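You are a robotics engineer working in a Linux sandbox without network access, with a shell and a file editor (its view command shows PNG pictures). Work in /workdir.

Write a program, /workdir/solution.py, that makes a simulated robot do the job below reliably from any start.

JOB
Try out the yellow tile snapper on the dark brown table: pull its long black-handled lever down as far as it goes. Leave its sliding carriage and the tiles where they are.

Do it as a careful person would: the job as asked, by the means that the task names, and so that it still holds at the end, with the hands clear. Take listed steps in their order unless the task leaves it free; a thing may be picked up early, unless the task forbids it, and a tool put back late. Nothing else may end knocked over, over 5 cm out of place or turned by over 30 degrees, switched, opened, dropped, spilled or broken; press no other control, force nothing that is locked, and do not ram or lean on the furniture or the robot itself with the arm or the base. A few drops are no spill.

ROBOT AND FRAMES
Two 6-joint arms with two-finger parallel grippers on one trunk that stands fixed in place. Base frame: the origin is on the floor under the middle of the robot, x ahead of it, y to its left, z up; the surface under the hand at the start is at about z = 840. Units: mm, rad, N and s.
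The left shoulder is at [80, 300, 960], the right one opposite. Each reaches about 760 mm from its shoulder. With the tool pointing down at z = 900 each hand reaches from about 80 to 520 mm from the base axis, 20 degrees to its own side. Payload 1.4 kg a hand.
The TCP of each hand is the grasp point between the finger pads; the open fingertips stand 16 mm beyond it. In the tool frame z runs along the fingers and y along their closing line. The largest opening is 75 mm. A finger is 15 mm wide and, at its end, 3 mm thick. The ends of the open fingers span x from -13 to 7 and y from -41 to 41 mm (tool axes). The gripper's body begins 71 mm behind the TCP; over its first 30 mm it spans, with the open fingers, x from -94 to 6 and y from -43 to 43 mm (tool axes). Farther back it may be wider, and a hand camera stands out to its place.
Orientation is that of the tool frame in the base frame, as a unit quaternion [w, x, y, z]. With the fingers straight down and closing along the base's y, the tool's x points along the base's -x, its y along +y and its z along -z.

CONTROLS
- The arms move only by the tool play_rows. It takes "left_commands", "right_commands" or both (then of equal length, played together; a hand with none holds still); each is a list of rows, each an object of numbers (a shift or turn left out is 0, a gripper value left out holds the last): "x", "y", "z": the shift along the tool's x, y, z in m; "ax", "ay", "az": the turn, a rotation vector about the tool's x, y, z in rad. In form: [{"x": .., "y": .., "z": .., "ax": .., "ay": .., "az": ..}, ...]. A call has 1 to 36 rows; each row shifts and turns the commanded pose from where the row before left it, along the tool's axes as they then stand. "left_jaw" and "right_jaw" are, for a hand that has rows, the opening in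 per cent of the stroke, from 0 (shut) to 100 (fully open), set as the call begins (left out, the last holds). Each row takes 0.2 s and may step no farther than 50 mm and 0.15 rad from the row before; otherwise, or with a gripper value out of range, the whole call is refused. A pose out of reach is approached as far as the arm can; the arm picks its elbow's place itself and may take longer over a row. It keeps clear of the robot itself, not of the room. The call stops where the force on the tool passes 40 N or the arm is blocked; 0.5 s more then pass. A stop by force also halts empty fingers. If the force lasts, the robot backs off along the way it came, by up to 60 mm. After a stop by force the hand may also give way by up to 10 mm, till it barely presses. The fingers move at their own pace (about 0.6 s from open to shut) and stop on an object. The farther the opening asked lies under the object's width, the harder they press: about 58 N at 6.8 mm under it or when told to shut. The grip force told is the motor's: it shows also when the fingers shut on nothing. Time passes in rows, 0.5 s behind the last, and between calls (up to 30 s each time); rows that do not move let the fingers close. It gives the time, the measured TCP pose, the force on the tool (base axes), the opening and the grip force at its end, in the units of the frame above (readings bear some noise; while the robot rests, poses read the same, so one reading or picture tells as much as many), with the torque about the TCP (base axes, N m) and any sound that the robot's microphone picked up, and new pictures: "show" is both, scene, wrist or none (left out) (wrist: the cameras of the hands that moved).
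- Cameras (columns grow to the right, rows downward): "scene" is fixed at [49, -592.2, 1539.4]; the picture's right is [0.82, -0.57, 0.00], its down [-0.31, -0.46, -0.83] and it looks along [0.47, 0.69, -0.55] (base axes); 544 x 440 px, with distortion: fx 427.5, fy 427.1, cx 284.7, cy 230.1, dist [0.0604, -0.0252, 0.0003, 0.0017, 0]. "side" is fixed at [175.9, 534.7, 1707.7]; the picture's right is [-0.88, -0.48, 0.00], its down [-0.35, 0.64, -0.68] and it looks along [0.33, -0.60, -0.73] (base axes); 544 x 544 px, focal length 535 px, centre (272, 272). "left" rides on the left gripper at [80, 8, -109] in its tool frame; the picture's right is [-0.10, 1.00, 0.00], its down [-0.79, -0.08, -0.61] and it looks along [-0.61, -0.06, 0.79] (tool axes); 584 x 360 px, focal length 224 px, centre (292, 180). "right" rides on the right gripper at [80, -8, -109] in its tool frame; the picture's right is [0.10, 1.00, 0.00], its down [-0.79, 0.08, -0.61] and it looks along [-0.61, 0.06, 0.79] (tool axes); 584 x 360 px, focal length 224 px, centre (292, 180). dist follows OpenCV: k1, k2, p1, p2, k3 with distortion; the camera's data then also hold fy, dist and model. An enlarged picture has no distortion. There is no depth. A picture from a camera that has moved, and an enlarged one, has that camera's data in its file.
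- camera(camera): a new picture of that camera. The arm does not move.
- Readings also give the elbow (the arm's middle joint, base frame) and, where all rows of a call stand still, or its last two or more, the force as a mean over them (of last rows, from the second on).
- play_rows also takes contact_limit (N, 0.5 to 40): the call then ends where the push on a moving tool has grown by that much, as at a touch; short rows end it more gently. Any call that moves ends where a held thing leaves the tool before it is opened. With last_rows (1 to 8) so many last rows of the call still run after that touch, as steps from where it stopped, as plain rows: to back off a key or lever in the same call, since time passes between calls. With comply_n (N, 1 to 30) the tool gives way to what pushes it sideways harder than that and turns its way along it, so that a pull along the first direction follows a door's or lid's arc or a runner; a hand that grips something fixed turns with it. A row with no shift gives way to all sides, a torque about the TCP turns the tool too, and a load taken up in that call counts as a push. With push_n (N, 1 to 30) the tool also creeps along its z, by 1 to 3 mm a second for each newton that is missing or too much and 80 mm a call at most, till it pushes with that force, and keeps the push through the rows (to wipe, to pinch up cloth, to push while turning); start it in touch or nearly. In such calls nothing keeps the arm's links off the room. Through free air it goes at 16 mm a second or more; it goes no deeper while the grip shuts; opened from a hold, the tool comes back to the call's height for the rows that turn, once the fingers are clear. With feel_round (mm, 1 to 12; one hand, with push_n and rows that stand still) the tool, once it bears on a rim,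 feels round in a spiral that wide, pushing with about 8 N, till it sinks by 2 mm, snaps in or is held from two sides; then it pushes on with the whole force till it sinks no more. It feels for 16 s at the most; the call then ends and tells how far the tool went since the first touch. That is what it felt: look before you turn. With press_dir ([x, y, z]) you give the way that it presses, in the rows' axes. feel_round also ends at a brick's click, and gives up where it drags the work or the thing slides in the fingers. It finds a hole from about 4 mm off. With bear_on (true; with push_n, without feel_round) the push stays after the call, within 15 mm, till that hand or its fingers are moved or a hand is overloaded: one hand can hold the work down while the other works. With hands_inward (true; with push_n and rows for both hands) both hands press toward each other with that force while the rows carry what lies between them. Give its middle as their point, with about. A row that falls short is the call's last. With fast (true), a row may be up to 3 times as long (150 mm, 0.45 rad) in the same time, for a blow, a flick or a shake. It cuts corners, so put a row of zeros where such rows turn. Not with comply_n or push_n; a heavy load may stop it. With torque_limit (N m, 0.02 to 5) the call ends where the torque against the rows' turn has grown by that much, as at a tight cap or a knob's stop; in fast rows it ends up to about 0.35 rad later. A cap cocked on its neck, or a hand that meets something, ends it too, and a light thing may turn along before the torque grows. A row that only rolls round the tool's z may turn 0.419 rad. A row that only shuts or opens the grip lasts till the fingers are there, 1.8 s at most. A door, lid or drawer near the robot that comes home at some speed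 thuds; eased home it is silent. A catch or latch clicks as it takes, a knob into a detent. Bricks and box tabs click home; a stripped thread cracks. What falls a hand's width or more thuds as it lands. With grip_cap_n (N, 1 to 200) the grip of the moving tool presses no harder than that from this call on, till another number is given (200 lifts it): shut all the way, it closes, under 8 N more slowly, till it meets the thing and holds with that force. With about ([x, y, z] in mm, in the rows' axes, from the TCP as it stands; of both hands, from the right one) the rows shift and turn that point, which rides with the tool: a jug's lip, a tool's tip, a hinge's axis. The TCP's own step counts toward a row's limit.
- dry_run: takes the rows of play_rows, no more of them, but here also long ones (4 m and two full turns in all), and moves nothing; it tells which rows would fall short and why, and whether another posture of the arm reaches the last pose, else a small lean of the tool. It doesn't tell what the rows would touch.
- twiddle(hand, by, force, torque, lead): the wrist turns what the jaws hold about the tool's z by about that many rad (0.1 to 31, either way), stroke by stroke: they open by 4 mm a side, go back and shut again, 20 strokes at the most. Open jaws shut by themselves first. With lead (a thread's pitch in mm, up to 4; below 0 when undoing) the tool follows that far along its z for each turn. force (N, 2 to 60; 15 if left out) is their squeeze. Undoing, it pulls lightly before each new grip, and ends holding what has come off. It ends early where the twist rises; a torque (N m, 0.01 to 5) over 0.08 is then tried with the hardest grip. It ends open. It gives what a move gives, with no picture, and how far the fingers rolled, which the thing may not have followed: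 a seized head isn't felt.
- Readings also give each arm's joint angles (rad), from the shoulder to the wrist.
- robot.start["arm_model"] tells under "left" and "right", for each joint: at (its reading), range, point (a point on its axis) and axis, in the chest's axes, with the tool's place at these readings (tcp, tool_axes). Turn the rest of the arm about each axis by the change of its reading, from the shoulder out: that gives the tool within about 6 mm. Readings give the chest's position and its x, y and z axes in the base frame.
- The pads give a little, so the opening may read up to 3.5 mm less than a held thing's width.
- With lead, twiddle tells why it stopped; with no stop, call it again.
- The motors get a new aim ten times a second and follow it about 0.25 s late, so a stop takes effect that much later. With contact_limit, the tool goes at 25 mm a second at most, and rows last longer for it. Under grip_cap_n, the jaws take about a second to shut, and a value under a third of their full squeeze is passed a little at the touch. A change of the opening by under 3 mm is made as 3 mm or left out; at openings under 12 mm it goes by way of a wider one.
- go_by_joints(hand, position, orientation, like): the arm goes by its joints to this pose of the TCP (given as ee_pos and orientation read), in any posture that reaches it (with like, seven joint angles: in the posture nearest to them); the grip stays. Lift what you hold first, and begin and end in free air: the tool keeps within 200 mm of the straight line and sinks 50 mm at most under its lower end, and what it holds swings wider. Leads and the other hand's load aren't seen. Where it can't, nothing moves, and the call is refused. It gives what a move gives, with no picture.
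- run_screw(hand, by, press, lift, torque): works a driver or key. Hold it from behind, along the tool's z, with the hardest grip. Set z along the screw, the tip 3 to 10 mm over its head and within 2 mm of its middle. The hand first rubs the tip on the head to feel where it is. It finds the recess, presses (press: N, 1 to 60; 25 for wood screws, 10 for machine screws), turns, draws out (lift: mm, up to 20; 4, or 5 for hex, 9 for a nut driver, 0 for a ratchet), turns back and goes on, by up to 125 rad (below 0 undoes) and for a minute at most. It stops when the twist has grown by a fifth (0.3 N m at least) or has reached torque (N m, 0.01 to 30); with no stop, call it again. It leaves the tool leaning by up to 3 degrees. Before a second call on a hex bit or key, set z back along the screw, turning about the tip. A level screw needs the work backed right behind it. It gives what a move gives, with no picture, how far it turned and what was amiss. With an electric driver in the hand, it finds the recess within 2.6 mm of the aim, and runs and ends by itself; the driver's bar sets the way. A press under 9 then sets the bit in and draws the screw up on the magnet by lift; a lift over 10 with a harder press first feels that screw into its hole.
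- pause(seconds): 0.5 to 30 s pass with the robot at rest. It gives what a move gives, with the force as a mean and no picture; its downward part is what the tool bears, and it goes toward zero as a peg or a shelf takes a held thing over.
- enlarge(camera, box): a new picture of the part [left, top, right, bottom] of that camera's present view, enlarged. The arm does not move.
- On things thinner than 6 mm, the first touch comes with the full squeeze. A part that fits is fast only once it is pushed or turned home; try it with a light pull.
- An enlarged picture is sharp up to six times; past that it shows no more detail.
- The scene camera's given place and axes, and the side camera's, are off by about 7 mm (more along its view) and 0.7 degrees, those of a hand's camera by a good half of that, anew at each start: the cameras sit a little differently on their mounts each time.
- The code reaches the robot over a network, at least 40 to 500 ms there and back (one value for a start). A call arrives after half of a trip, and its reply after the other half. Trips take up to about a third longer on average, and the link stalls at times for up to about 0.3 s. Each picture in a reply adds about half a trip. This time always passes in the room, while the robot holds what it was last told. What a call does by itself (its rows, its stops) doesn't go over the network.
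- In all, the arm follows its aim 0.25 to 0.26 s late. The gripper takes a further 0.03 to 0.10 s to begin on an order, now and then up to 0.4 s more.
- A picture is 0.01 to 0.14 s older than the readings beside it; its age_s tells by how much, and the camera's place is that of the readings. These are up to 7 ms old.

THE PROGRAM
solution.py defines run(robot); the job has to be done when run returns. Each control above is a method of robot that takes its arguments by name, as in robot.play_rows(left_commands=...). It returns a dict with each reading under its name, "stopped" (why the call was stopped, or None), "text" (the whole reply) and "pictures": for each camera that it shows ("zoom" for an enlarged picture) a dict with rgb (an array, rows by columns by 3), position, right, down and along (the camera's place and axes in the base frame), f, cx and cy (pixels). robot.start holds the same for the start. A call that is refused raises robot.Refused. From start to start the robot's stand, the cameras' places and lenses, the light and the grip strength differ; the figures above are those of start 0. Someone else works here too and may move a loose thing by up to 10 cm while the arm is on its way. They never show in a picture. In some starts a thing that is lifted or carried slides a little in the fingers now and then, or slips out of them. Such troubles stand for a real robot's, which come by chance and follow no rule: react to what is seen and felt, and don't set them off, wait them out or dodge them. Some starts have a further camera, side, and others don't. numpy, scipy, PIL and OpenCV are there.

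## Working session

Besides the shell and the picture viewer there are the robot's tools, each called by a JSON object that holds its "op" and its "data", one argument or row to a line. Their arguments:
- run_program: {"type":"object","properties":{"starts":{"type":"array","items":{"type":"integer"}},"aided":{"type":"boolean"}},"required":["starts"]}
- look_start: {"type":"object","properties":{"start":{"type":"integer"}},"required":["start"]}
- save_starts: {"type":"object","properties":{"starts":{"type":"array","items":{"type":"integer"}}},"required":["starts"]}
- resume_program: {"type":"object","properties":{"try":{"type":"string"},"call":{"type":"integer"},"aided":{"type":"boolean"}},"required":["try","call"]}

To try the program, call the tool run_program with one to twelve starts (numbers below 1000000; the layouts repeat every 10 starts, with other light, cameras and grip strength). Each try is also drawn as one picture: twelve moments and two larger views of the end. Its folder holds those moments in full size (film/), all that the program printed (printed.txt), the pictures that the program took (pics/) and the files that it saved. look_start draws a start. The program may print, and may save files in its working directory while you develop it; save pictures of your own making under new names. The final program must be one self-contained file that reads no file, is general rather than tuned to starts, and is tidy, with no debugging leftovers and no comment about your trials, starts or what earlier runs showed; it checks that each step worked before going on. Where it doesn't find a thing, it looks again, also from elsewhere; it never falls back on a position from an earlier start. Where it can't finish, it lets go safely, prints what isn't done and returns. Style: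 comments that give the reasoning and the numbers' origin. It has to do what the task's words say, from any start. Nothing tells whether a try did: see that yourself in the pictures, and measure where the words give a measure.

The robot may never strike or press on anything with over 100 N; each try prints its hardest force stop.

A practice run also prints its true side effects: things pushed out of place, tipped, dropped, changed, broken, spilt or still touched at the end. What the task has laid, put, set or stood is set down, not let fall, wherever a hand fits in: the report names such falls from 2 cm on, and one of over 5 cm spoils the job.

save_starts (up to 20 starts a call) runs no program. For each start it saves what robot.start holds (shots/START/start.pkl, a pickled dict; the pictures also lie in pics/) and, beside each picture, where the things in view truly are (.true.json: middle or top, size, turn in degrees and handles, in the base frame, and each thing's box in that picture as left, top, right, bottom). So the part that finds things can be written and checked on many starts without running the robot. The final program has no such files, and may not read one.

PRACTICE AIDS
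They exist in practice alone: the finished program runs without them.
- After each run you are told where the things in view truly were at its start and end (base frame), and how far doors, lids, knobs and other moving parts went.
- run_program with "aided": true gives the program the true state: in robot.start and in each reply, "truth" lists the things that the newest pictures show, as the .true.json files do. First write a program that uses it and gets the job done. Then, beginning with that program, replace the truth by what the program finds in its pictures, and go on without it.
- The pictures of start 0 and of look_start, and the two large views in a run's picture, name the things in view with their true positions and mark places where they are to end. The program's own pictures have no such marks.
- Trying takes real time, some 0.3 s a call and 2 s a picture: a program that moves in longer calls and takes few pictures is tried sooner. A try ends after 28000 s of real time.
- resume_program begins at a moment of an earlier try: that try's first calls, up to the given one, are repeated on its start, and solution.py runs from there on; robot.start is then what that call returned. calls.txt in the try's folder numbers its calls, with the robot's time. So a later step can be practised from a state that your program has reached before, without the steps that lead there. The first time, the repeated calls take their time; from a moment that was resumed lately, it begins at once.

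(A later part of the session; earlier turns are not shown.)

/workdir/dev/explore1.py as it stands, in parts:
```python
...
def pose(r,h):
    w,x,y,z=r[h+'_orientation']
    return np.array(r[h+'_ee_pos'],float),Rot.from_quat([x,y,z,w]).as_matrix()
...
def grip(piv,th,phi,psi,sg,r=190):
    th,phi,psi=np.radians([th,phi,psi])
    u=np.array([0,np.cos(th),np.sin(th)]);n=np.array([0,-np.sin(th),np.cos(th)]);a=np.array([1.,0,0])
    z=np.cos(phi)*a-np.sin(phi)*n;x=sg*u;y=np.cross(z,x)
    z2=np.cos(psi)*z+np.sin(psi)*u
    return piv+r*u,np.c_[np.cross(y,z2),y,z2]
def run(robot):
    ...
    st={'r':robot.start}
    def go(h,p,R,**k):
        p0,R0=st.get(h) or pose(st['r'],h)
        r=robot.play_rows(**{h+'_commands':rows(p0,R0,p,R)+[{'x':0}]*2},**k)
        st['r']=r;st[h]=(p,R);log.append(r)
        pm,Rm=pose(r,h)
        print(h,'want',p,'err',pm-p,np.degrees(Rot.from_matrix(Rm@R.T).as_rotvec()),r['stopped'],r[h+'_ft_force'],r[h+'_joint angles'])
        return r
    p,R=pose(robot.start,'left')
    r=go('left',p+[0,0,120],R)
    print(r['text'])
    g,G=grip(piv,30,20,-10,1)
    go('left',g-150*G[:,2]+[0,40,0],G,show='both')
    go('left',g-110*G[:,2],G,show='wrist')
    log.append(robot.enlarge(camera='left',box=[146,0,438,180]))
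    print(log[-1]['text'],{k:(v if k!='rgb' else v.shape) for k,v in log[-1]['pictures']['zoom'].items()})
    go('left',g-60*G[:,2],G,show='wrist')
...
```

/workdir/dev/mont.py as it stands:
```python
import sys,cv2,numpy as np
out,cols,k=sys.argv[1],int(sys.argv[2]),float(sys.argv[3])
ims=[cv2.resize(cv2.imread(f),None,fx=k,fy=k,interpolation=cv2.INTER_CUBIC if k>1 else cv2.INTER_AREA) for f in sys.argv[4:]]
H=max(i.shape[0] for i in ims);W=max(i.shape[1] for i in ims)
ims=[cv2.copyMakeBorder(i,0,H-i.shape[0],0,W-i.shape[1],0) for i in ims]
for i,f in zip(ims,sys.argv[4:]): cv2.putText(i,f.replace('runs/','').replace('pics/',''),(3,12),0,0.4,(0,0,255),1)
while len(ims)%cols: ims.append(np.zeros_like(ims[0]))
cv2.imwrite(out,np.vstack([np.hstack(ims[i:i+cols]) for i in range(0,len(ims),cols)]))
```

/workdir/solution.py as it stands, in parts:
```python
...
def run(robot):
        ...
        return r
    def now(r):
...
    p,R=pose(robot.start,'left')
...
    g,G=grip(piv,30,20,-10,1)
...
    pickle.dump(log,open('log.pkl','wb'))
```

View /workdir/dev/a.jpg

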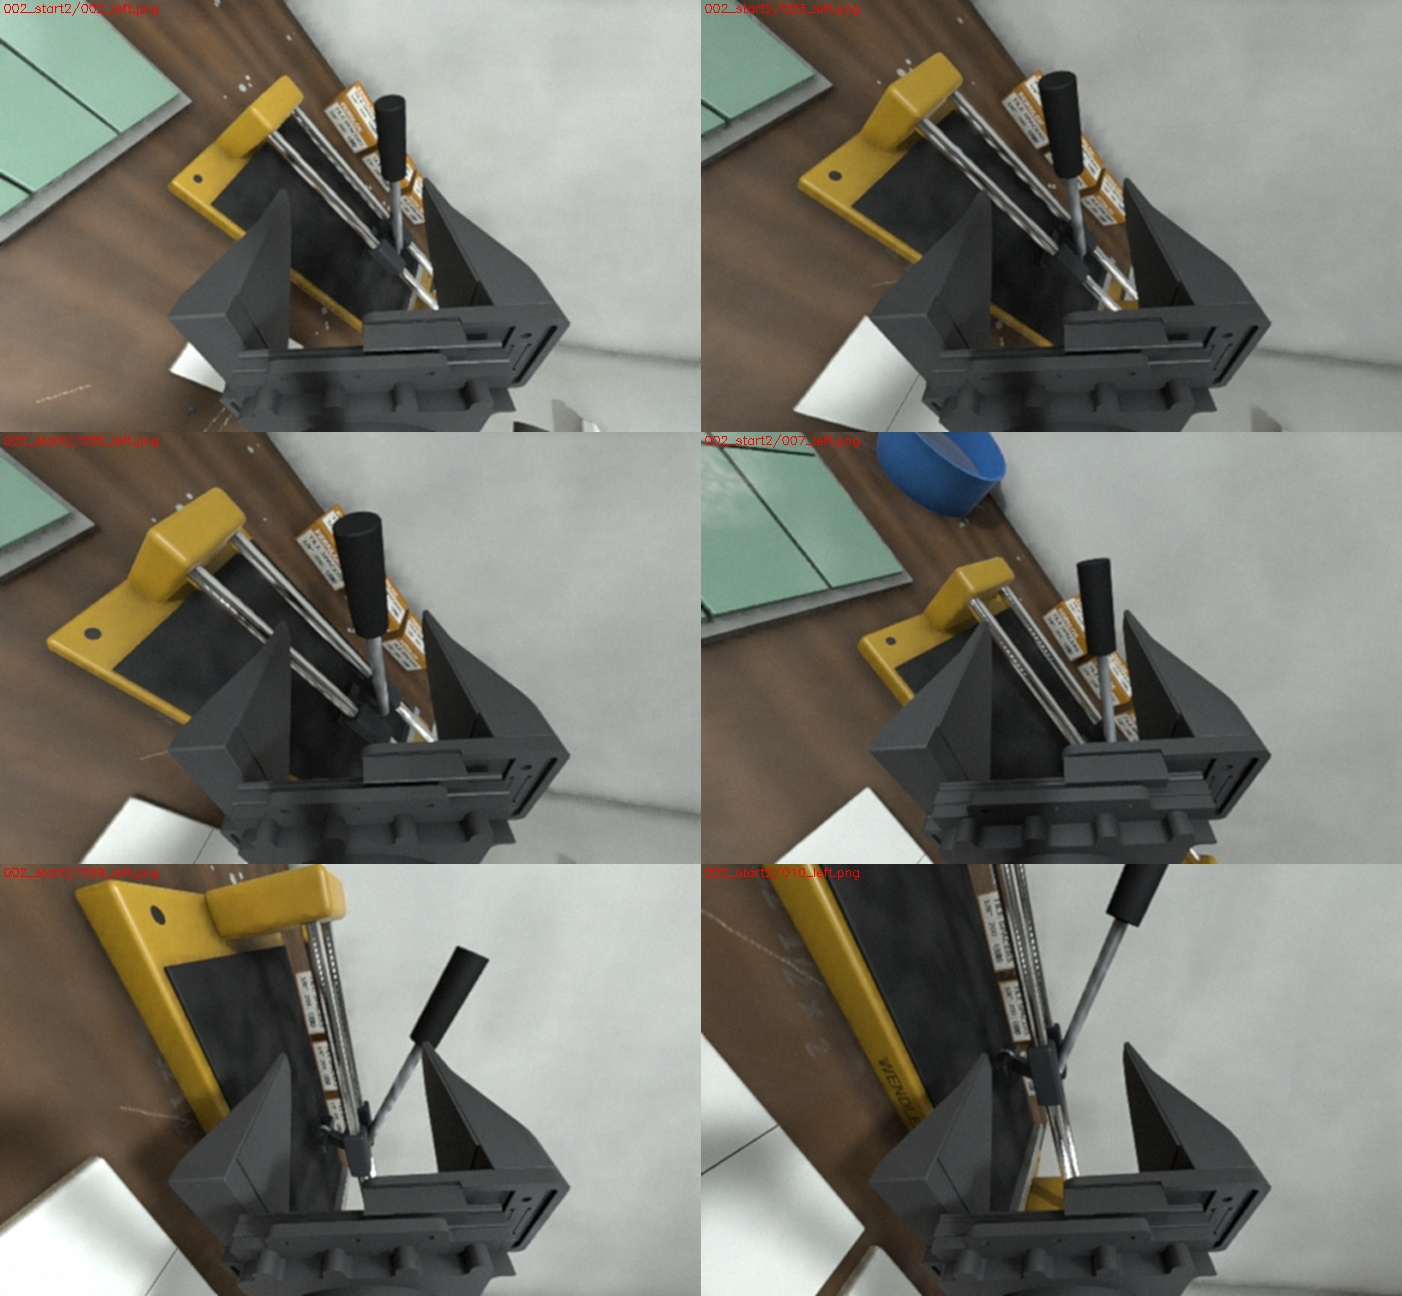

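View /workdir/dev/b.jpg

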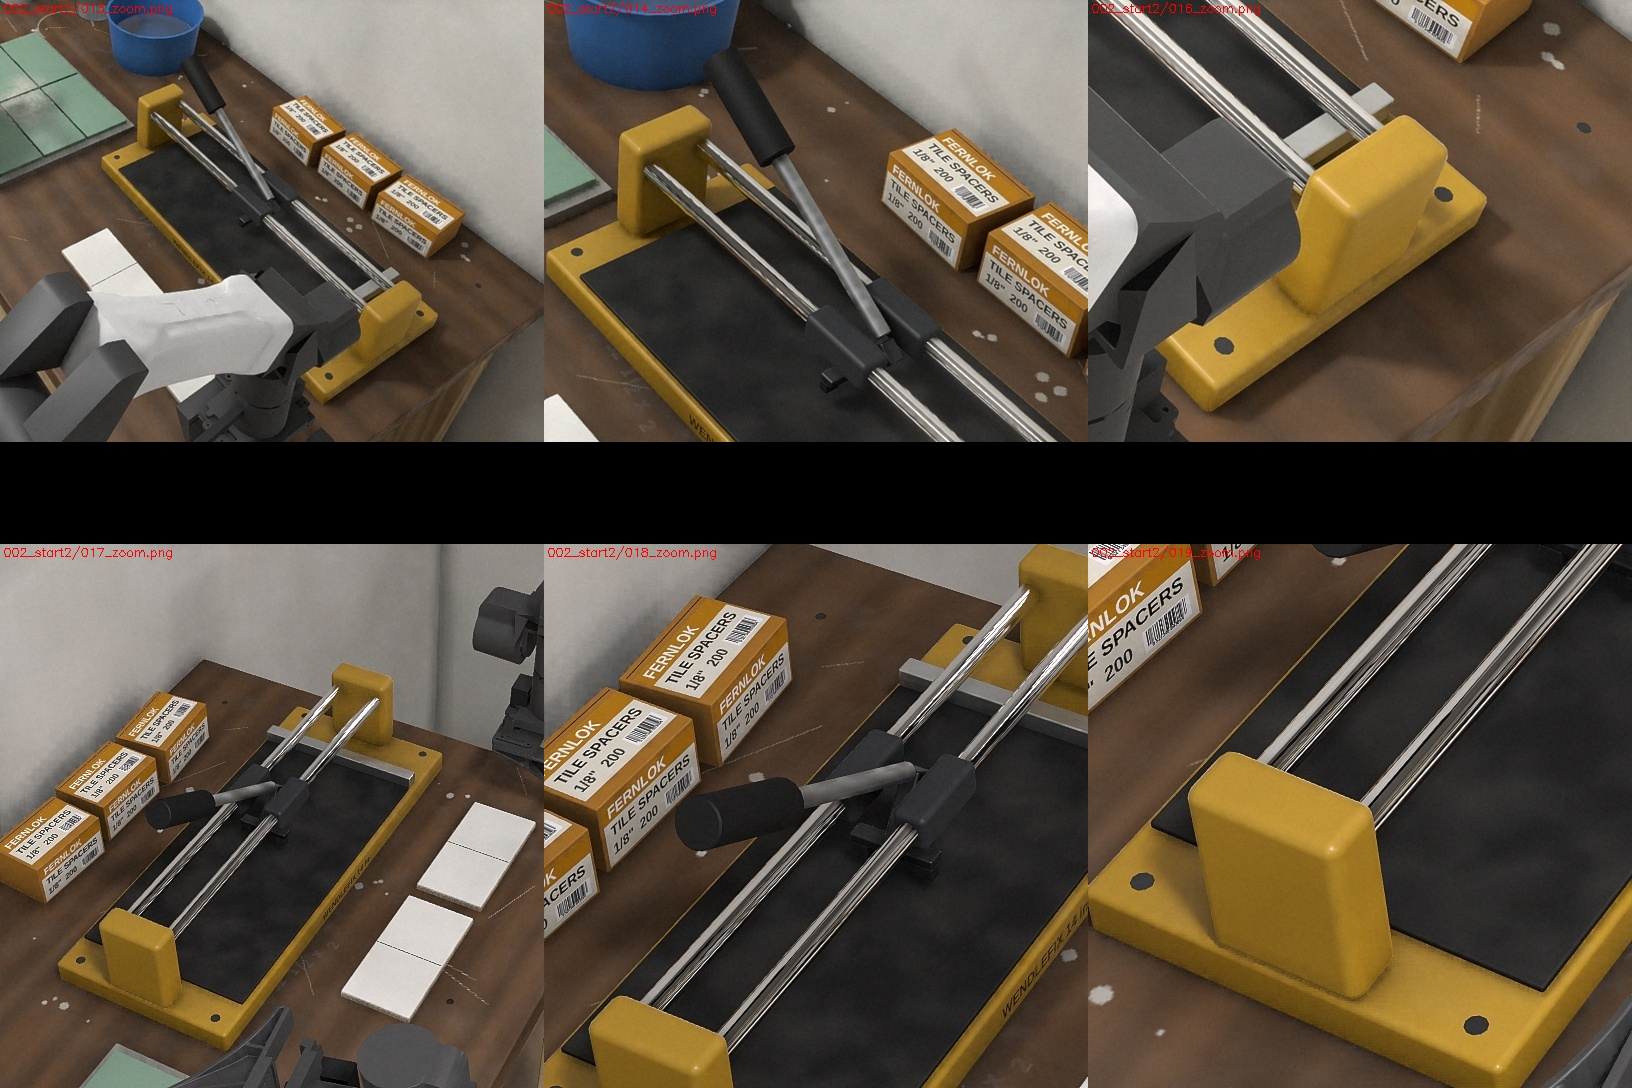

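```bash
cd /workdir; cp solution.py dev/explore1.py; python3 - <<'E'
s=open('solution.py').read()
s=s[:s.index("    p,R=pose(robot.start,'left')")]
s+='''    def now(r):
        return [(t['name'],t['now']) for t in r.get('truth',[]) if 'snapper' in t['name']]
    p,R=pose(robot.start,'left')
    r=go('left',p+[0,0,110],R)
    g,G=grip(piv,30,20,-10,1)
    go('left',g-100*G[:,2],G)
    go('left',g+4*G[:,2],G,show='wrist')
    r=go('left',g+4*G[:,2],G,show='wrist',left_jaw=0)
    print(now(r),r['left_width'],r['left_gripper_force'])
    for th in (26,22,18,14,11,8,6,4,2,0):
        g,G=grip(piv,th,20,-10,1)
        r=go('left',g+4*G[:,2],G,show='wrist')
        print('   ',th,now(r),r['left_width'],r['left_gripper_force'],r.get('left_mean force'),r['left_ft_torque'],r.get('sound'))
        if r['stopped']:
            print(r['text']); st.pop('left'); break
        if r['left_ft_force'][2]>30: break
    log.append(robot.camera(camera='side'))
    p,R=pose(r,'left')
    go('left',p,R)
    r=go('left',p,R,left_jaw=60,show='wrist');print(now(r))
    r=go('left',p-80*R[:,2],R,show='both');print(now(r))
    robot.pause(seconds=5)
    r=robot.camera(camera='left');print(now(r))
    pickle.dump(log,open('log.pkl','wb'))
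'''
open('solution.py','w').write(s)
E
```

```text
(no output)
```

{"op": "run_program", "data": {
  "starts": [2,1],
  "aided": true
}}

```text
start 2: the program ran to its end; ended at 33 s after 20 calls; force stops 0; side effects: none; picture: runs/003_start2/film.png
truly, at the start (base frame, mm): snapper lever middle [668.0, 38.0, 995.0], turned to -0.0 degrees (shut 0.0, open 22.0); marked tile middle [468.0, -170.0, 844.0], turned -90.0 degrees; tiled sample board middle [538.0, 400.0, 850.0], turned -90.0 degrees; marked tile middle [468.0, 0.0, 844.0], turned -90.0 degrees; snapper carriage middle [668.0, -60.0, 935.0], slid to 0.0 (shut 0.0, open 150.0); rinse pail middle [818.0, 400.0, 886.0], turned -90.0 degrees
truly, at the end (base frame, mm): snapper lever middle [668.0, 36.0, 995.0], turned to -0.0 degrees (shut 0.0, open 22.0); marked tile middle [468.0, -170.0, 844.0], turned -90.0 degrees; snapper carriage middle [668.0, -61.0, 935.0], slid to 1.4 (shut 0.0, open 150.0); marked tile middle [468.0, 0.0, 844.0], turned -90.0 degrees; tile spacer box middle [877.0, 61.0, 866.0], turned -95.0 degrees; tiled sample board middle [538.0, 400.0, 850.0], turned -90.0 degrees; tile spacer box middle [878.0, -50.0, 866.0], turned -91.0 degrees; rinse pail middle [818.0, 400.0, 886.0], turned -90.0 degrees; tile spacer box middle [878.0, -160.0, 866.0], turned -85.0 degrees
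truly, parts that move: snapper lever turns from 0 (shut) to 22 (open) degrees: -0 at the start, -0 to 20.8 on the way, -0 at the end; snapper carriage slides from 0 (shut) to 150 (open) mm: 0 at the start, 0 to 1.4 on the way, 1.4 at the end
rriage', 0.4)] 26.4 55.1 [4.3, -5.05, 2.29] [0.11, 0.16, 0.34] None
left want [671.7  104.01 979.49] err [-0.6  -5.61 15.21] [-0.02 -2.28  0.36] None [3.1, -3.9, 3.1] [0.475, 0.74, 0.0, 1.421, -0.225, 1.936, -1.632]
    14 [('snapper lever', 13.4), ('snapper carriage', 0.4)] 26.4 54.8 [3.3, -4.47, 2.72] [0.07, 0.15, 0.32] None
left want [671.7  106.08 969.8 ] err [-0.3  -5.98 17.3 ] [ 0.16 -2.12  0.08] None [0.9, -3.0, 2.0] [0.466, 0.742, 0.0, 1.449, -0.262, 1.908, -1.597]
    11 [('snapper lever', 15.8), ('snapper carriage', 0.4)] 26.4 55.1 [2.01, -4.08, 2.92] [0.23, 0.15, 0.23] None
left want [671.7  107.65 960.01] err [-0.6  -6.55 21.29] [ 1.18 -2.13 -0.15] None [1.0, -3.1, 4.0] [0.461, 0.742, 0.0, 1.471, -0.293, 1.885, -1.569]
    8 [('snapper lever', 17.6), ('snapper carriage', 0.4)] 26.4 54.5 [1.28, -2.78, 3.5] [0.36, 0.25, 0.29] None
left want [671.7  108.41 953.45] err [-0.2  -6.51 23.35] [ 1.6  -2.12 -0.41] None [-3.1, 0.2, 3.2] [0.454, 0.744, 0.0, 1.487, -0.318, 1.866, -1.552]
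    6 [('snapper lever', 18.9), ('snapper carriage', 0.4)] 26.4 55.7 [-3.28, -0.44, 3.76] [0.38, -0.03, -0.04] None
left want [671.7  108.94 946.86] err [-0.   -6.14 24.04] [ 1.69 -2.33 -0.5 ] None [-3.8, 0.0, 3.3] [0.449, 0.749, 0.0, 1.504, -0.349, 1.848, -1.524]
    4 [('snapper lever', 20.8), ('snapper carriage', 0.4)] 26.4 54.9 [-4.51, -0.34, 4.03] [0.37, -0.06, -0.11] None
left want [671.7  109.24 940.26] err [ 0.3  -6.34 29.64] [ 3.19 -2.53 -0.6 ] None [-3.8, -0.2, 6.8] [0.447, 0.749, 0.0, 1.51, -0.36, 1.841, -1.522]
    2 [('snapper lever', 20.8), ('snapper carriage', 0.4)] 26.0 54.4 [-4.03, -1.07, 7.09] [0.52, 0.67, -0.42] None
left want [671.7  109.31 933.65] err [ 0.6  -6.41 36.05] [ 4.62 -3.26 -1.09] None [-6.1, -0.9, 8.1] [0.445, 0.75, 0.0, 1.524, -0.391, 1.829, -1.52]
    0 [('snapper lever', 20.8), ('snapper carriage', 0.4)] 26.0 54.9 [-6.26, -0.59, 8.04] [0.73, 0.65, -0.7] None
left want [672.3 102.9 969.7] err [-0.6 -0.3  2.9] [ 0.42 -0.22  0.22] None [-1.4, -0.8, 1.1] [0.447, 0.745, 0.0, 1.522, -0.386, 1.836, -1.527]
left want [672.3 102.9 969.7] err [ 2.7 -4.6 16.4] [-0.56 -2.91 -0.06] None [1.2, -1.0, 0.8] [0.45, 0.745, 0.0, 1.513, -0.428, 1.836, -1.532]
[('snapper lever', 13.1), ('snapper carriage', 0.4)]
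left want [597.08 116.16 993.5 ] err [ 2.02 -0.96 -6.2 ] [ 0.22  0.1  -0.14] None [3.5, -1.9, -1.2] [0.49, 0.48, 0.0, 1.897, -0.487, 1.871, -1.51]
[('snapper lever', -0.0), ('snapper carriage', 1.4)]
[('snapper lever', -0.0), ('snapper carriage', 1.4)]

start 1: the program ran to its end; ended at 35 s after 20 calls; force stops 0; side effects: none; picture: runs/003_start1/film.png
truly, at the start (base frame, mm): snapper lever middle [668.0, -12.0, 995.0], turned to -0.0 degrees (shut 0.0, open 22.0); marked tile middle [468.0, -220.0, 844.0], turned -90.0 degrees; tiled sample board middle [538.0, 350.0, 850.0], turned -90.0 degrees; marked tile middle [468.0, -50.0, 844.0], turned -90.0 degrees; snapper carriage middle [668.0, -110.0, 935.0], slid to 0.0 (shut 0.0, open 150.0); rinse pail middle [818.0, 350.0, 886.0], turned -90.0 degrees; mixing pail middle [478.0, 720.0, 906.0], turned -90.0 degrees
truly, at the end (base frame, mm): snapper lever middle [668.0, -14.0, 995.0], turned to -0.0 degrees (shut 0.0, open 22.0); marked tile middle [468.0, -220.0, 844.0], turned -90.0 degrees; snapper carriage middle [668.0, -111.0, 935.0], slid to 1.5 (shut 0.0, open 150.0); marked tile middle [468.0, -50.0, 844.0], turned -90.0 degrees; tiled sample board middle [538.0, 350.0, 850.0], turned -90.0 degrees; tile spacer box middle [877.0, 11.0, 866.0], turned -95.0 degrees; tile spacer box middle [878.0, -100.0, 866.0], turned -91.0 degrees; rinse pail middle [818.0, 350.0, 886.0], turned -90.0 degrees; tile spacer box middle [878.0, -210.0, 866.0], turned -85.0 degrees
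truly, parts that move: snapper lever turns from 0 (shut) to 22 (open) degrees: -0 at the start, -0 to 22 on the way, -0 at the end; snapper carriage slides from 0 (shut) to 150 (open) mm: 0 at the start, 0 to 1.5 on the way, 1.5 at the end
), ('snapper carriage', 0.1)] 27.0 53.6 [3.6, -4.22, 2.98] [0.44, 0.18, -0.08] None
left want [671.7   54.01 979.49] err [-6.    1.69  6.21] [4.09 0.49 1.  ] None [0.7, -1.8, 3.4] [0.56, 0.834, 0.0, 1.244, -0.068, 2.04, -1.632]
    14 [('snapper lever', 13.5), ('snapper carriage', 0.1)] 26.9 52.9 [1.08, -2.69, 3.54] [0.52, 0.23, -0.18] None
left want [671.7   56.08 969.8 ] err [-6.    2.02  7.5 ] [4.46 0.5  1.07] None [-1.9, -2.3, 3.8] [0.552, 0.834, 0.0, 1.281, -0.11, 2.019, -1.595]
    11 [('snapper lever', 16.1), ('snapper carriage', 0.1)] 26.9 53.1 [-0.82, -2.56, 3.54] [0.53, 0.15, -0.17] None
left want [671.7   57.65 960.01] err [-6.    2.15 10.39] [5.46 0.43 1.07] None [-5.4, 0.0, 4.1] [0.546, 0.834, 0.0, 1.306, -0.143, 2.002, -1.569]
    8 [('snapper lever', 18.1), ('snapper carriage', 0.1)] 26.9 53.0 [-5.77, 0.07, 4.76] [0.69, 0.13, -0.21] None
left want [671.7   58.41 953.45] err [-5.9   2.79 10.65] [5.45 0.46 0.97] None [-5.1, -1.1, 4.6] [0.541, 0.833, 0.0, 1.335, -0.182, 1.983, -1.543]
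    6 [('snapper lever', 20.0), ('snapper carriage', 0.1)] 26.9 52.8 [-5.02, -0.03, 4.02] [0.65, 0.1, -0.2] None
left want [671.7   58.94 946.86] err [-6.    3.16 11.84] [5.68 0.22 0.64] None [-7.2, 2.6, 4.9] [0.536, 0.833, 0.0, 1.36, -0.215, 1.963, -1.522]
    4 [('snapper lever', 21.6), ('snapper carriage', 0.2)] 26.9 53.1 [-7.96, 2.38, 4.81] [0.68, 0.14, -0.28] None
left want [671.7   59.24 940.26] err [-6.5   3.26 16.34] [ 6.71 -0.35  0.4 ] None [-4.7, 0.4, 6.0] [0.532, 0.831, 0.0, 1.379, -0.248, 1.953, -1.517]
    2 [('snapper lever', 22.0), ('snapper carriage', 0.2)] 26.9 52.9 [-4.85, 0.21, 6.14] [0.92, 0.4, -0.49] None
left want [671.7   59.31 933.65] err [-5.8   2.89 22.45] [ 8.02 -1.1   0.19] None [-7.5, 1.1, 6.4] [0.531, 0.831, 0.0, 1.396, -0.284, 1.946, -1.515]
    0 [('snapper lever', 22.0), ('snapper carriage', 0.2)] 27.0 52.6 [-7.3, 1.3, 7.53] [1.11, 0.32, -0.53] None
left want [665.9  62.2 956.1] err [-0.9 -1.1  7.7] [ 2.18 -0.6  -0.64] None [-1.2, 0.8, 1.8] [0.534, 0.82, 0.0, 1.395, -0.276, 1.953, -1.557]
left want [665.9  62.2 956.1] err [  3.  -11.5  32.6] [-1.2  -4.97 -1.47] None [-1.4, -0.5, 1.6] [0.543, 0.812, 0.0, 1.382, -0.346, 1.941, -1.546]
[('snapper lever', 9.1), ('snapper carriage', 0.2)]
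left want [591.3   72.05 983.27] err [3.8  0.45 0.43] [ 0.11 -0.06 -0.31] None [4.1, -1.8, -0.8] [0.59, 0.553, 0.0, 1.756, -0.358, 1.997, -1.496]
[('snapper lever', -0.0), ('snapper carriage', 1.5)]
[('snapper lever', -0.0), ('snapper carriage', 1.5)]
```

```bash
cd /workdir; for s in 2 1; do tail -n +2 runs/003_start$s/printed.txt | cut -c1-200 | head -12; echo; done; ls runs/003_start2/pics | grep png | tr '\n' ' '; A=runs/003_start2/pics; B=runs/003_start1/pics; python3 dev/mont.py dev/a.jpg 2 1.2 $A/003_left.png $B/003_left.png $A/004_left.png $B/004_left.png $A/014_left.png $B/014_left.png
```

```text
left want [398.3 302.8 995.4] err [-1.3  0.6 -7.6] [-0.12  0.8   0.12] None [-0.6, 0.2, -3.4] [-0.007, 0.438, 0.0, 1.258, 1.452, 1.578, -0.003]
left want [ 575.46   82.74 1067.85] err [ 2.04  0.36 -0.35] [-0.17  0.07  0.55] None [1.1, -2.0, -0.1] [0.63, 0.428, 0.0, 1.6, 0.021, 2.173, -1.778]
left want [ 671.7    84.62 1028.49] err [-1.9   0.08  5.31] [-0.69 -0.83  0.43] None [-6.4, 2.9, -0.5] [0.522, 0.757, 0.0, 1.232, 0.01, 2.073, -1.836]
left want [ 671.7    84.62 1028.49] err [-1.1  -2.22  6.21] [-1.83 -1.1   0.22] None [-4.9, 2.8, -1.0] [0.522, 0.761, 0.0, 1.225, 0.009, 2.065, -1.822]
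[('snapper lever', -0.0), ('snapper carriage', 0.4)] 26.4 54.9
left want [ 671.7    90.74 1016.78] err [-0.7  -5.64 12.22] [-0.58 -1.82  0.4 ] None [-4.5, -0.5, 1.5] [0.515, 0.756, 0.0, 1.267, -0.049, 2.046, -1.789]
    26 [('snapper lever', 1.9), ('snapper carriage', 0.4)] 26.4 54.7 [4.85, -4.95, 2.56] [-0.05, -0.1, 0.04] None
left want [ 671.7    96.03 1004.67] err [-0.7  -6.13 13.93] [-0.26 -2.14  0.35] None [1.8, -3.5, 3.0] [0.503, 0.747, 0.0, 1.321, -0.106, 2.011, -1.742]
    22 [('snapper lever', 5.5), ('snapper carriage', 0.4)] 26.4 55.0 [2.02, -3.95, 3.14] [0.0, 0.02, -0.12] None
left want [671.7  100.46 992.22] err [-0.6  -5.36 13.78] [-0.47 -2.05  0.35] None [2.7, -4.3, 3.2] [0.487, 0.74, 0.0, 1.377, -0.169, 1.97, -1.682]
    18 [('snapper lever', 9.8), ('snapper carriage', 0.4)] 26.4 55.1 [4.3, -5.05, 2.29] [0.11, 0.16, 0.34] None
left want [671.7  104.01 979.49] err [-0.6  -5.61 15.21] [-0.02 -2.28  0.36] None [3.1, -3.9, 3.1] [0.475, 0.74, 0.0, 1.421, -0.225, 1.936, -1.632]

left want [396.9 297.7 999.8] err [ 1.1 -0.3 -3.5] [0.12 0.34 0.11] None [-0.9, -0.7, -1.7] [0.005, 0.445, 0.0, 1.215, 1.487, 1.566, -0.003]
left want [ 575.46   32.74 1067.85] err [-0.86  1.36  0.85] [-0.02 -0.1   0.72] None [1.7, -1.1, 0.6] [0.719, 0.545, 0.0, 1.417, 0.119, 2.255, -1.728]
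left want [ 671.7    34.62 1028.49] err [-3.8  -0.32  8.01] [-0.4  -0.43  0.41] None [-6.0, 4.0, -0.8] [0.604, 0.887, 0.0, 0.983, 0.159, 2.147, -1.796]
left want [ 671.7    34.62 1028.49] err [-6.    2.38  0.61] [1.11 1.34 0.61] None [-6.9, 4.0, 0.9] [0.604, 0.888, 0.0, 0.984, 0.195, 2.15, -1.799]
[('snapper lever', -0.0), ('snapper carriage', 0.1)] 27.0 53.1
left want [ 671.7    40.74 1016.78] err [-6.1   0.46  4.02] [2.94 0.84 0.64] None [-3.0, 1.0, 2.2] [0.595, 0.873, 0.0, 1.051, 0.129, 2.133, -1.775]
    26 [('snapper lever', 2.4), ('snapper carriage', 0.1)] 27.0 53.0 [3.34, -4.61, 3.14] [0.22, 0.17, -0.16] None
left want [ 671.7    46.03 1004.67] err [-5.9   0.97  5.23] [3.2  0.66 0.6 ] None [3.0, -3.8, 3.6] [0.581, 0.852, 0.0, 1.127, 0.059, 2.1, -1.73]
    22 [('snapper lever', 6.1), ('snapper carriage', 0.1)] 27.0 53.1 [4.89, -4.98, 3.12] [0.44, 0.16, -0.13] None
left want [671.7   50.46 992.22] err [-6.2   0.84  6.98] [4.02 0.59 0.7 ] None [1.3, -3.8, 2.7] [0.571, 0.84, 0.0, 1.187, -0.002, 2.07, -1.686]
    18 [('snapper lever', 9.5), ('snapper carriage', 0.1)] 27.0 53.6 [3.6, -4.22, 2.98] [0.44, 0.18, -0.08] None
left want [671.7   54.01 979.49] err [-6.    1.69  6.21] [4.09 0.49 1.  ] None [0.7, -1.8, 3.4] [0.56, 0.834, 0.0, 1.244, -0.068, 2.04, -1.632]

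000_left.png 000_right.png 000_scene.png 000_side.png 004_left.png 005_left.png 006_left.png 007_left.png 009_left.png 010_left.png 011_left.png 012_left.png 014_left.png 015_left.png 016_left.png 017_left.png 019_side.png 021_left.png 022_left.png 022_scene.png 025_left.png [ WARN:0@0.008] global loadsave.cpp:275 findDecoder imread_('runs/003_start2/pics/003_left.png'): can't open/read file: check file path/integrity
Traceback (most recent call last):
  File "/workdir/dev/mont.py", line 3, in <module>
    ims=[cv2.resize(cv2.imread(f),None,fx=k,fy=k,interpolation=cv2.INTER_CUBIC if k>1 else cv2.INTER_AREA) for f in sys.argv[4:]]
         ~~~~~~~~~~^^^^^^^^^^^^^^^^^^^^^^^^^^^^^^^^^^^^^^^^^^^^^^^^^^^^^^^^^^^^^^^^^^^^^^^^^^^^^^^^^^^^^^^
cv2.error: OpenCV(4.12.0) /io/opencv/modules/imgproc/src/resize.cpp:4208: error: (-215:Assertion failed) !ssize.empty() in function 'resize'
```

View /workdir/dev/a.jpg

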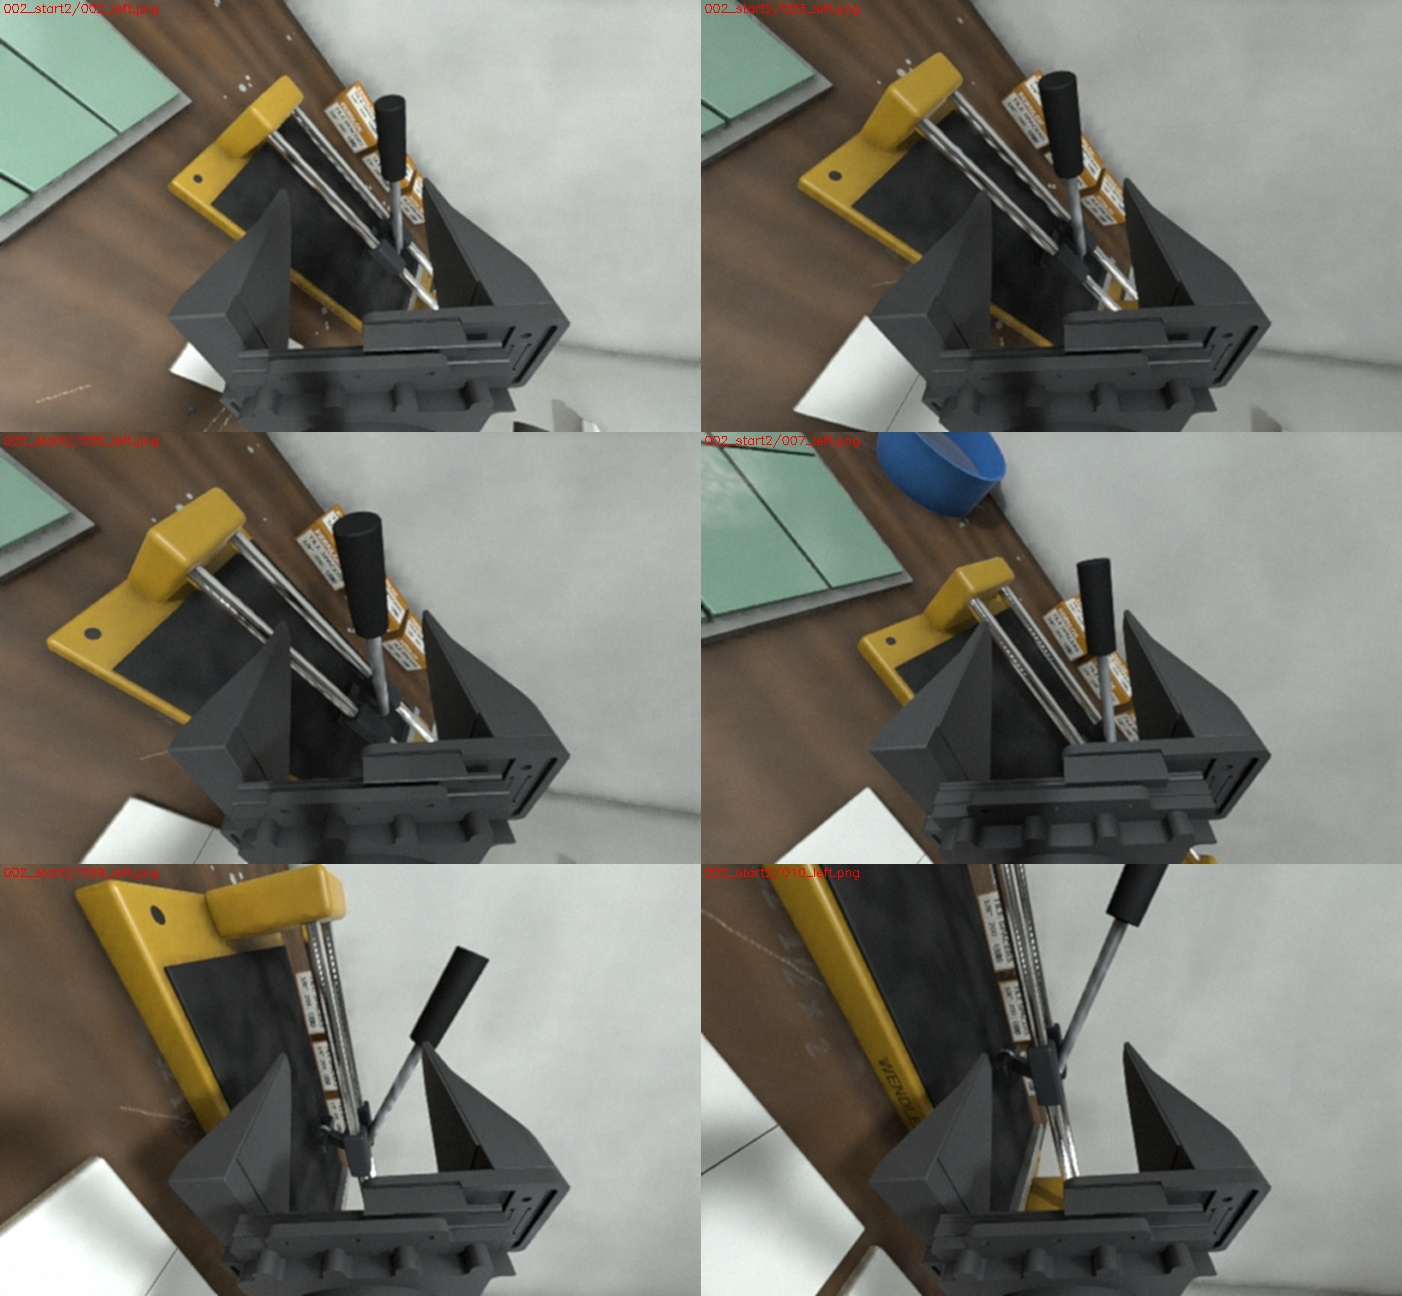

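```bash
cd /workdir; A=runs/003_start2/pics; B=runs/003_start1/pics; python3 dev/mont.py dev/c.jpg 2 1.0 $A/004_left.png $B/004_left.png $A/005_left.png $B/005_left.png $A/017_left.png $B/017_left.png && echo ok
```

```text
ok
```

View /workdir/dev/c.jpg

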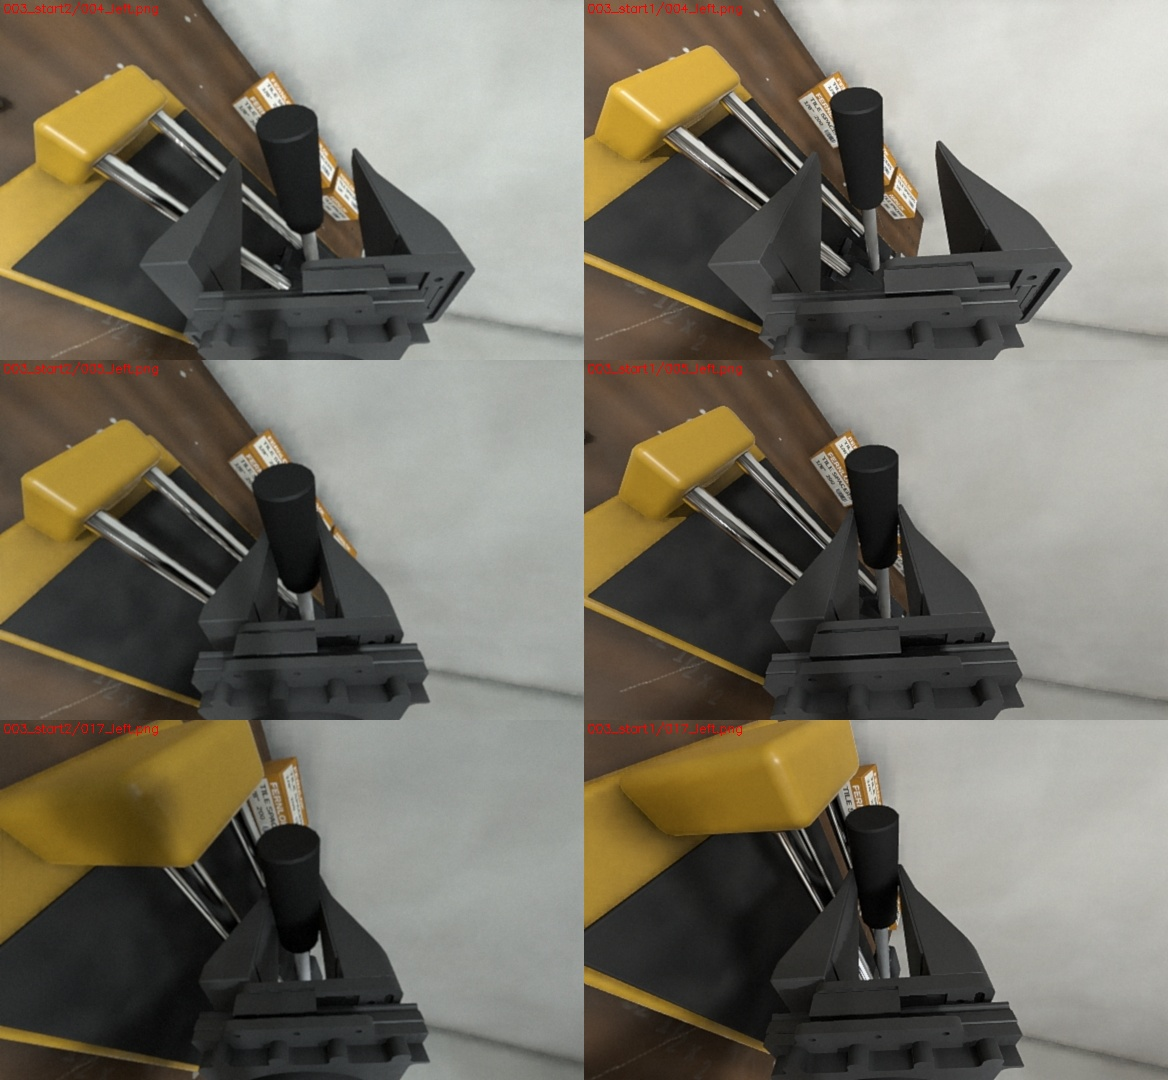

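```bash
cd /workdir; cp solution.py dev/explore2.py; cat > dev/tips.py <<'E'
import pickle,numpy as np,cv2
from scipy.spatial.transform import Rotation as Rot
np.set_printoptions(precision=2,suppress=True,linewidth=200)
ims=[]
for i in range(20):
    s=pickle.load(open(f'shots/{i}/start.pkl','rb'));P=s['pictures']['left']
    w,x,y,z=s['left_orientation'];R=Rot.from_quat([x,y,z,w]).as_matrix();p=np.array(s['left_ee_pos'])
    C=np.array([P['right'],P['down'],P['along']])
    print(i,P['rgb'].shape,P['f'],P['cx'],P['cy'],P.get('dist'),R.T@(P['position']-p),R.T@P['along'],s['left_width'])
    im=cv2.resize(P['rgb'][:,:,::-1],None,fx=2,fy=2,interpolation=cv2.INTER_CUBIC)
    for q in ([0,37.5,16],[0,-37.5,16],[0,37.5,0],[0,-37.5,0]):
        d=C@(p+R@np.array(q)-P['position']);u=P['f']*d[:2]/d[2]+[P['cx'],P['cy']]
        cv2.circle(im,tuple(int(round(2*a)) for a in u),2,(0,0,255),-1)
    ims.append(im[260:440,410:770])
cv2.imwrite('dev/c.jpg',np.vstack([np.hstack(ims[i:i+4]) for i in range(0,20,4)]))
E
python3 dev/tips.py
```

```text
0 (360, 584, 3) 223.8 292.0 180.0 None [  79.82    7.96 -109.39] [-0.61 -0.06  0.79] 75.0
1 (360, 584, 3) 223.8 292.0 180.0 None [  79.97    7.75 -109.21] [-0.61 -0.06  0.79] 75.0
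2 (360, 584, 3) 223.8 292.0 180.0 None [  79.83    7.87 -109.18] [-0.61 -0.06  0.79] 75.0
3 (360, 584, 3) 223.8 292.0 180.0 None [  80.28    8.15 -109.35] [-0.61 -0.06  0.79] 74.9
4 (360, 584, 3) 223.8 292.0 180.0 None [  80.46    7.55 -109.08] [-0.61 -0.06  0.79] 74.9
5 (360, 584, 3) 223.8 292.0 180.0 None [  81.62    8.34 -107.8 ] [-0.61 -0.06  0.79] 75.0
6 (360, 584, 3) 223.8 292.0 180.0 None [  80.25    7.65 -109.04] [-0.61 -0.06  0.79] 75.0
7 (360, 584, 3) 223.8 292.0 180.0 None [  80.41    7.96 -109.37] [-0.61 -0.06  0.79] 75.0
8 (360, 584, 3) 223.8 292.0 180.0 None [  79.78    7.49 -109.32] [-0.61 -0.06  0.79] 75.0
9 (360, 584, 3) 223.8 292.0 180.0 None [  80.19    8.1  -109.01] [-0.61 -0.06  0.79] 75.0
10 (360, 584, 3) 223.8 292.0 180.0 None [  80.49    7.94 -109.24] [-0.61 -0.06  0.79] 75.0
11 (360, 584, 3) 223.8 292.0 180.0 None [  78.38    7.37 -107.07] [-0.61 -0.06  0.79] 75.0
12 (360, 584, 3) 223.8 292.0 180.0 None [  80.55    7.75 -109.14] [-0.61 -0.06  0.79] 75.0
13 (360, 584, 3) 223.8 292.0 180.0 None [  79.79    7.36 -109.1 ] [-0.61 -0.06  0.79] 75.0
14 (360, 584, 3) 223.8 292.0 180.0 None [  80.37    8.6  -109.46] [-0.61 -0.06  0.79] 75.0
15 (360, 584, 3) 223.8 292.0 180.0 None [  80.04    7.28 -109.35] [-0.61 -0.06  0.79] 75.0
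16 (360, 584, 3) 223.8 292.0 180.0 None [  80.46    8.16 -109.26] [-0.61 -0.06  0.79] 75.0
17 (360, 584, 3) 223.8 292.0 180.0 None [  79.86    7.6  -109.27] [-0.61 -0.06  0.79] 74.9
18 (360, 584, 3) 223.8 292.0 180.0 None [  80.15    7.38 -108.86] [-0.61 -0.06  0.79] 75.1
19 (360, 584, 3) 223.8 292.0 180.0 None [  79.7     7.39 -109.1 ] [-0.61 -0.06  0.79] 75.2
```

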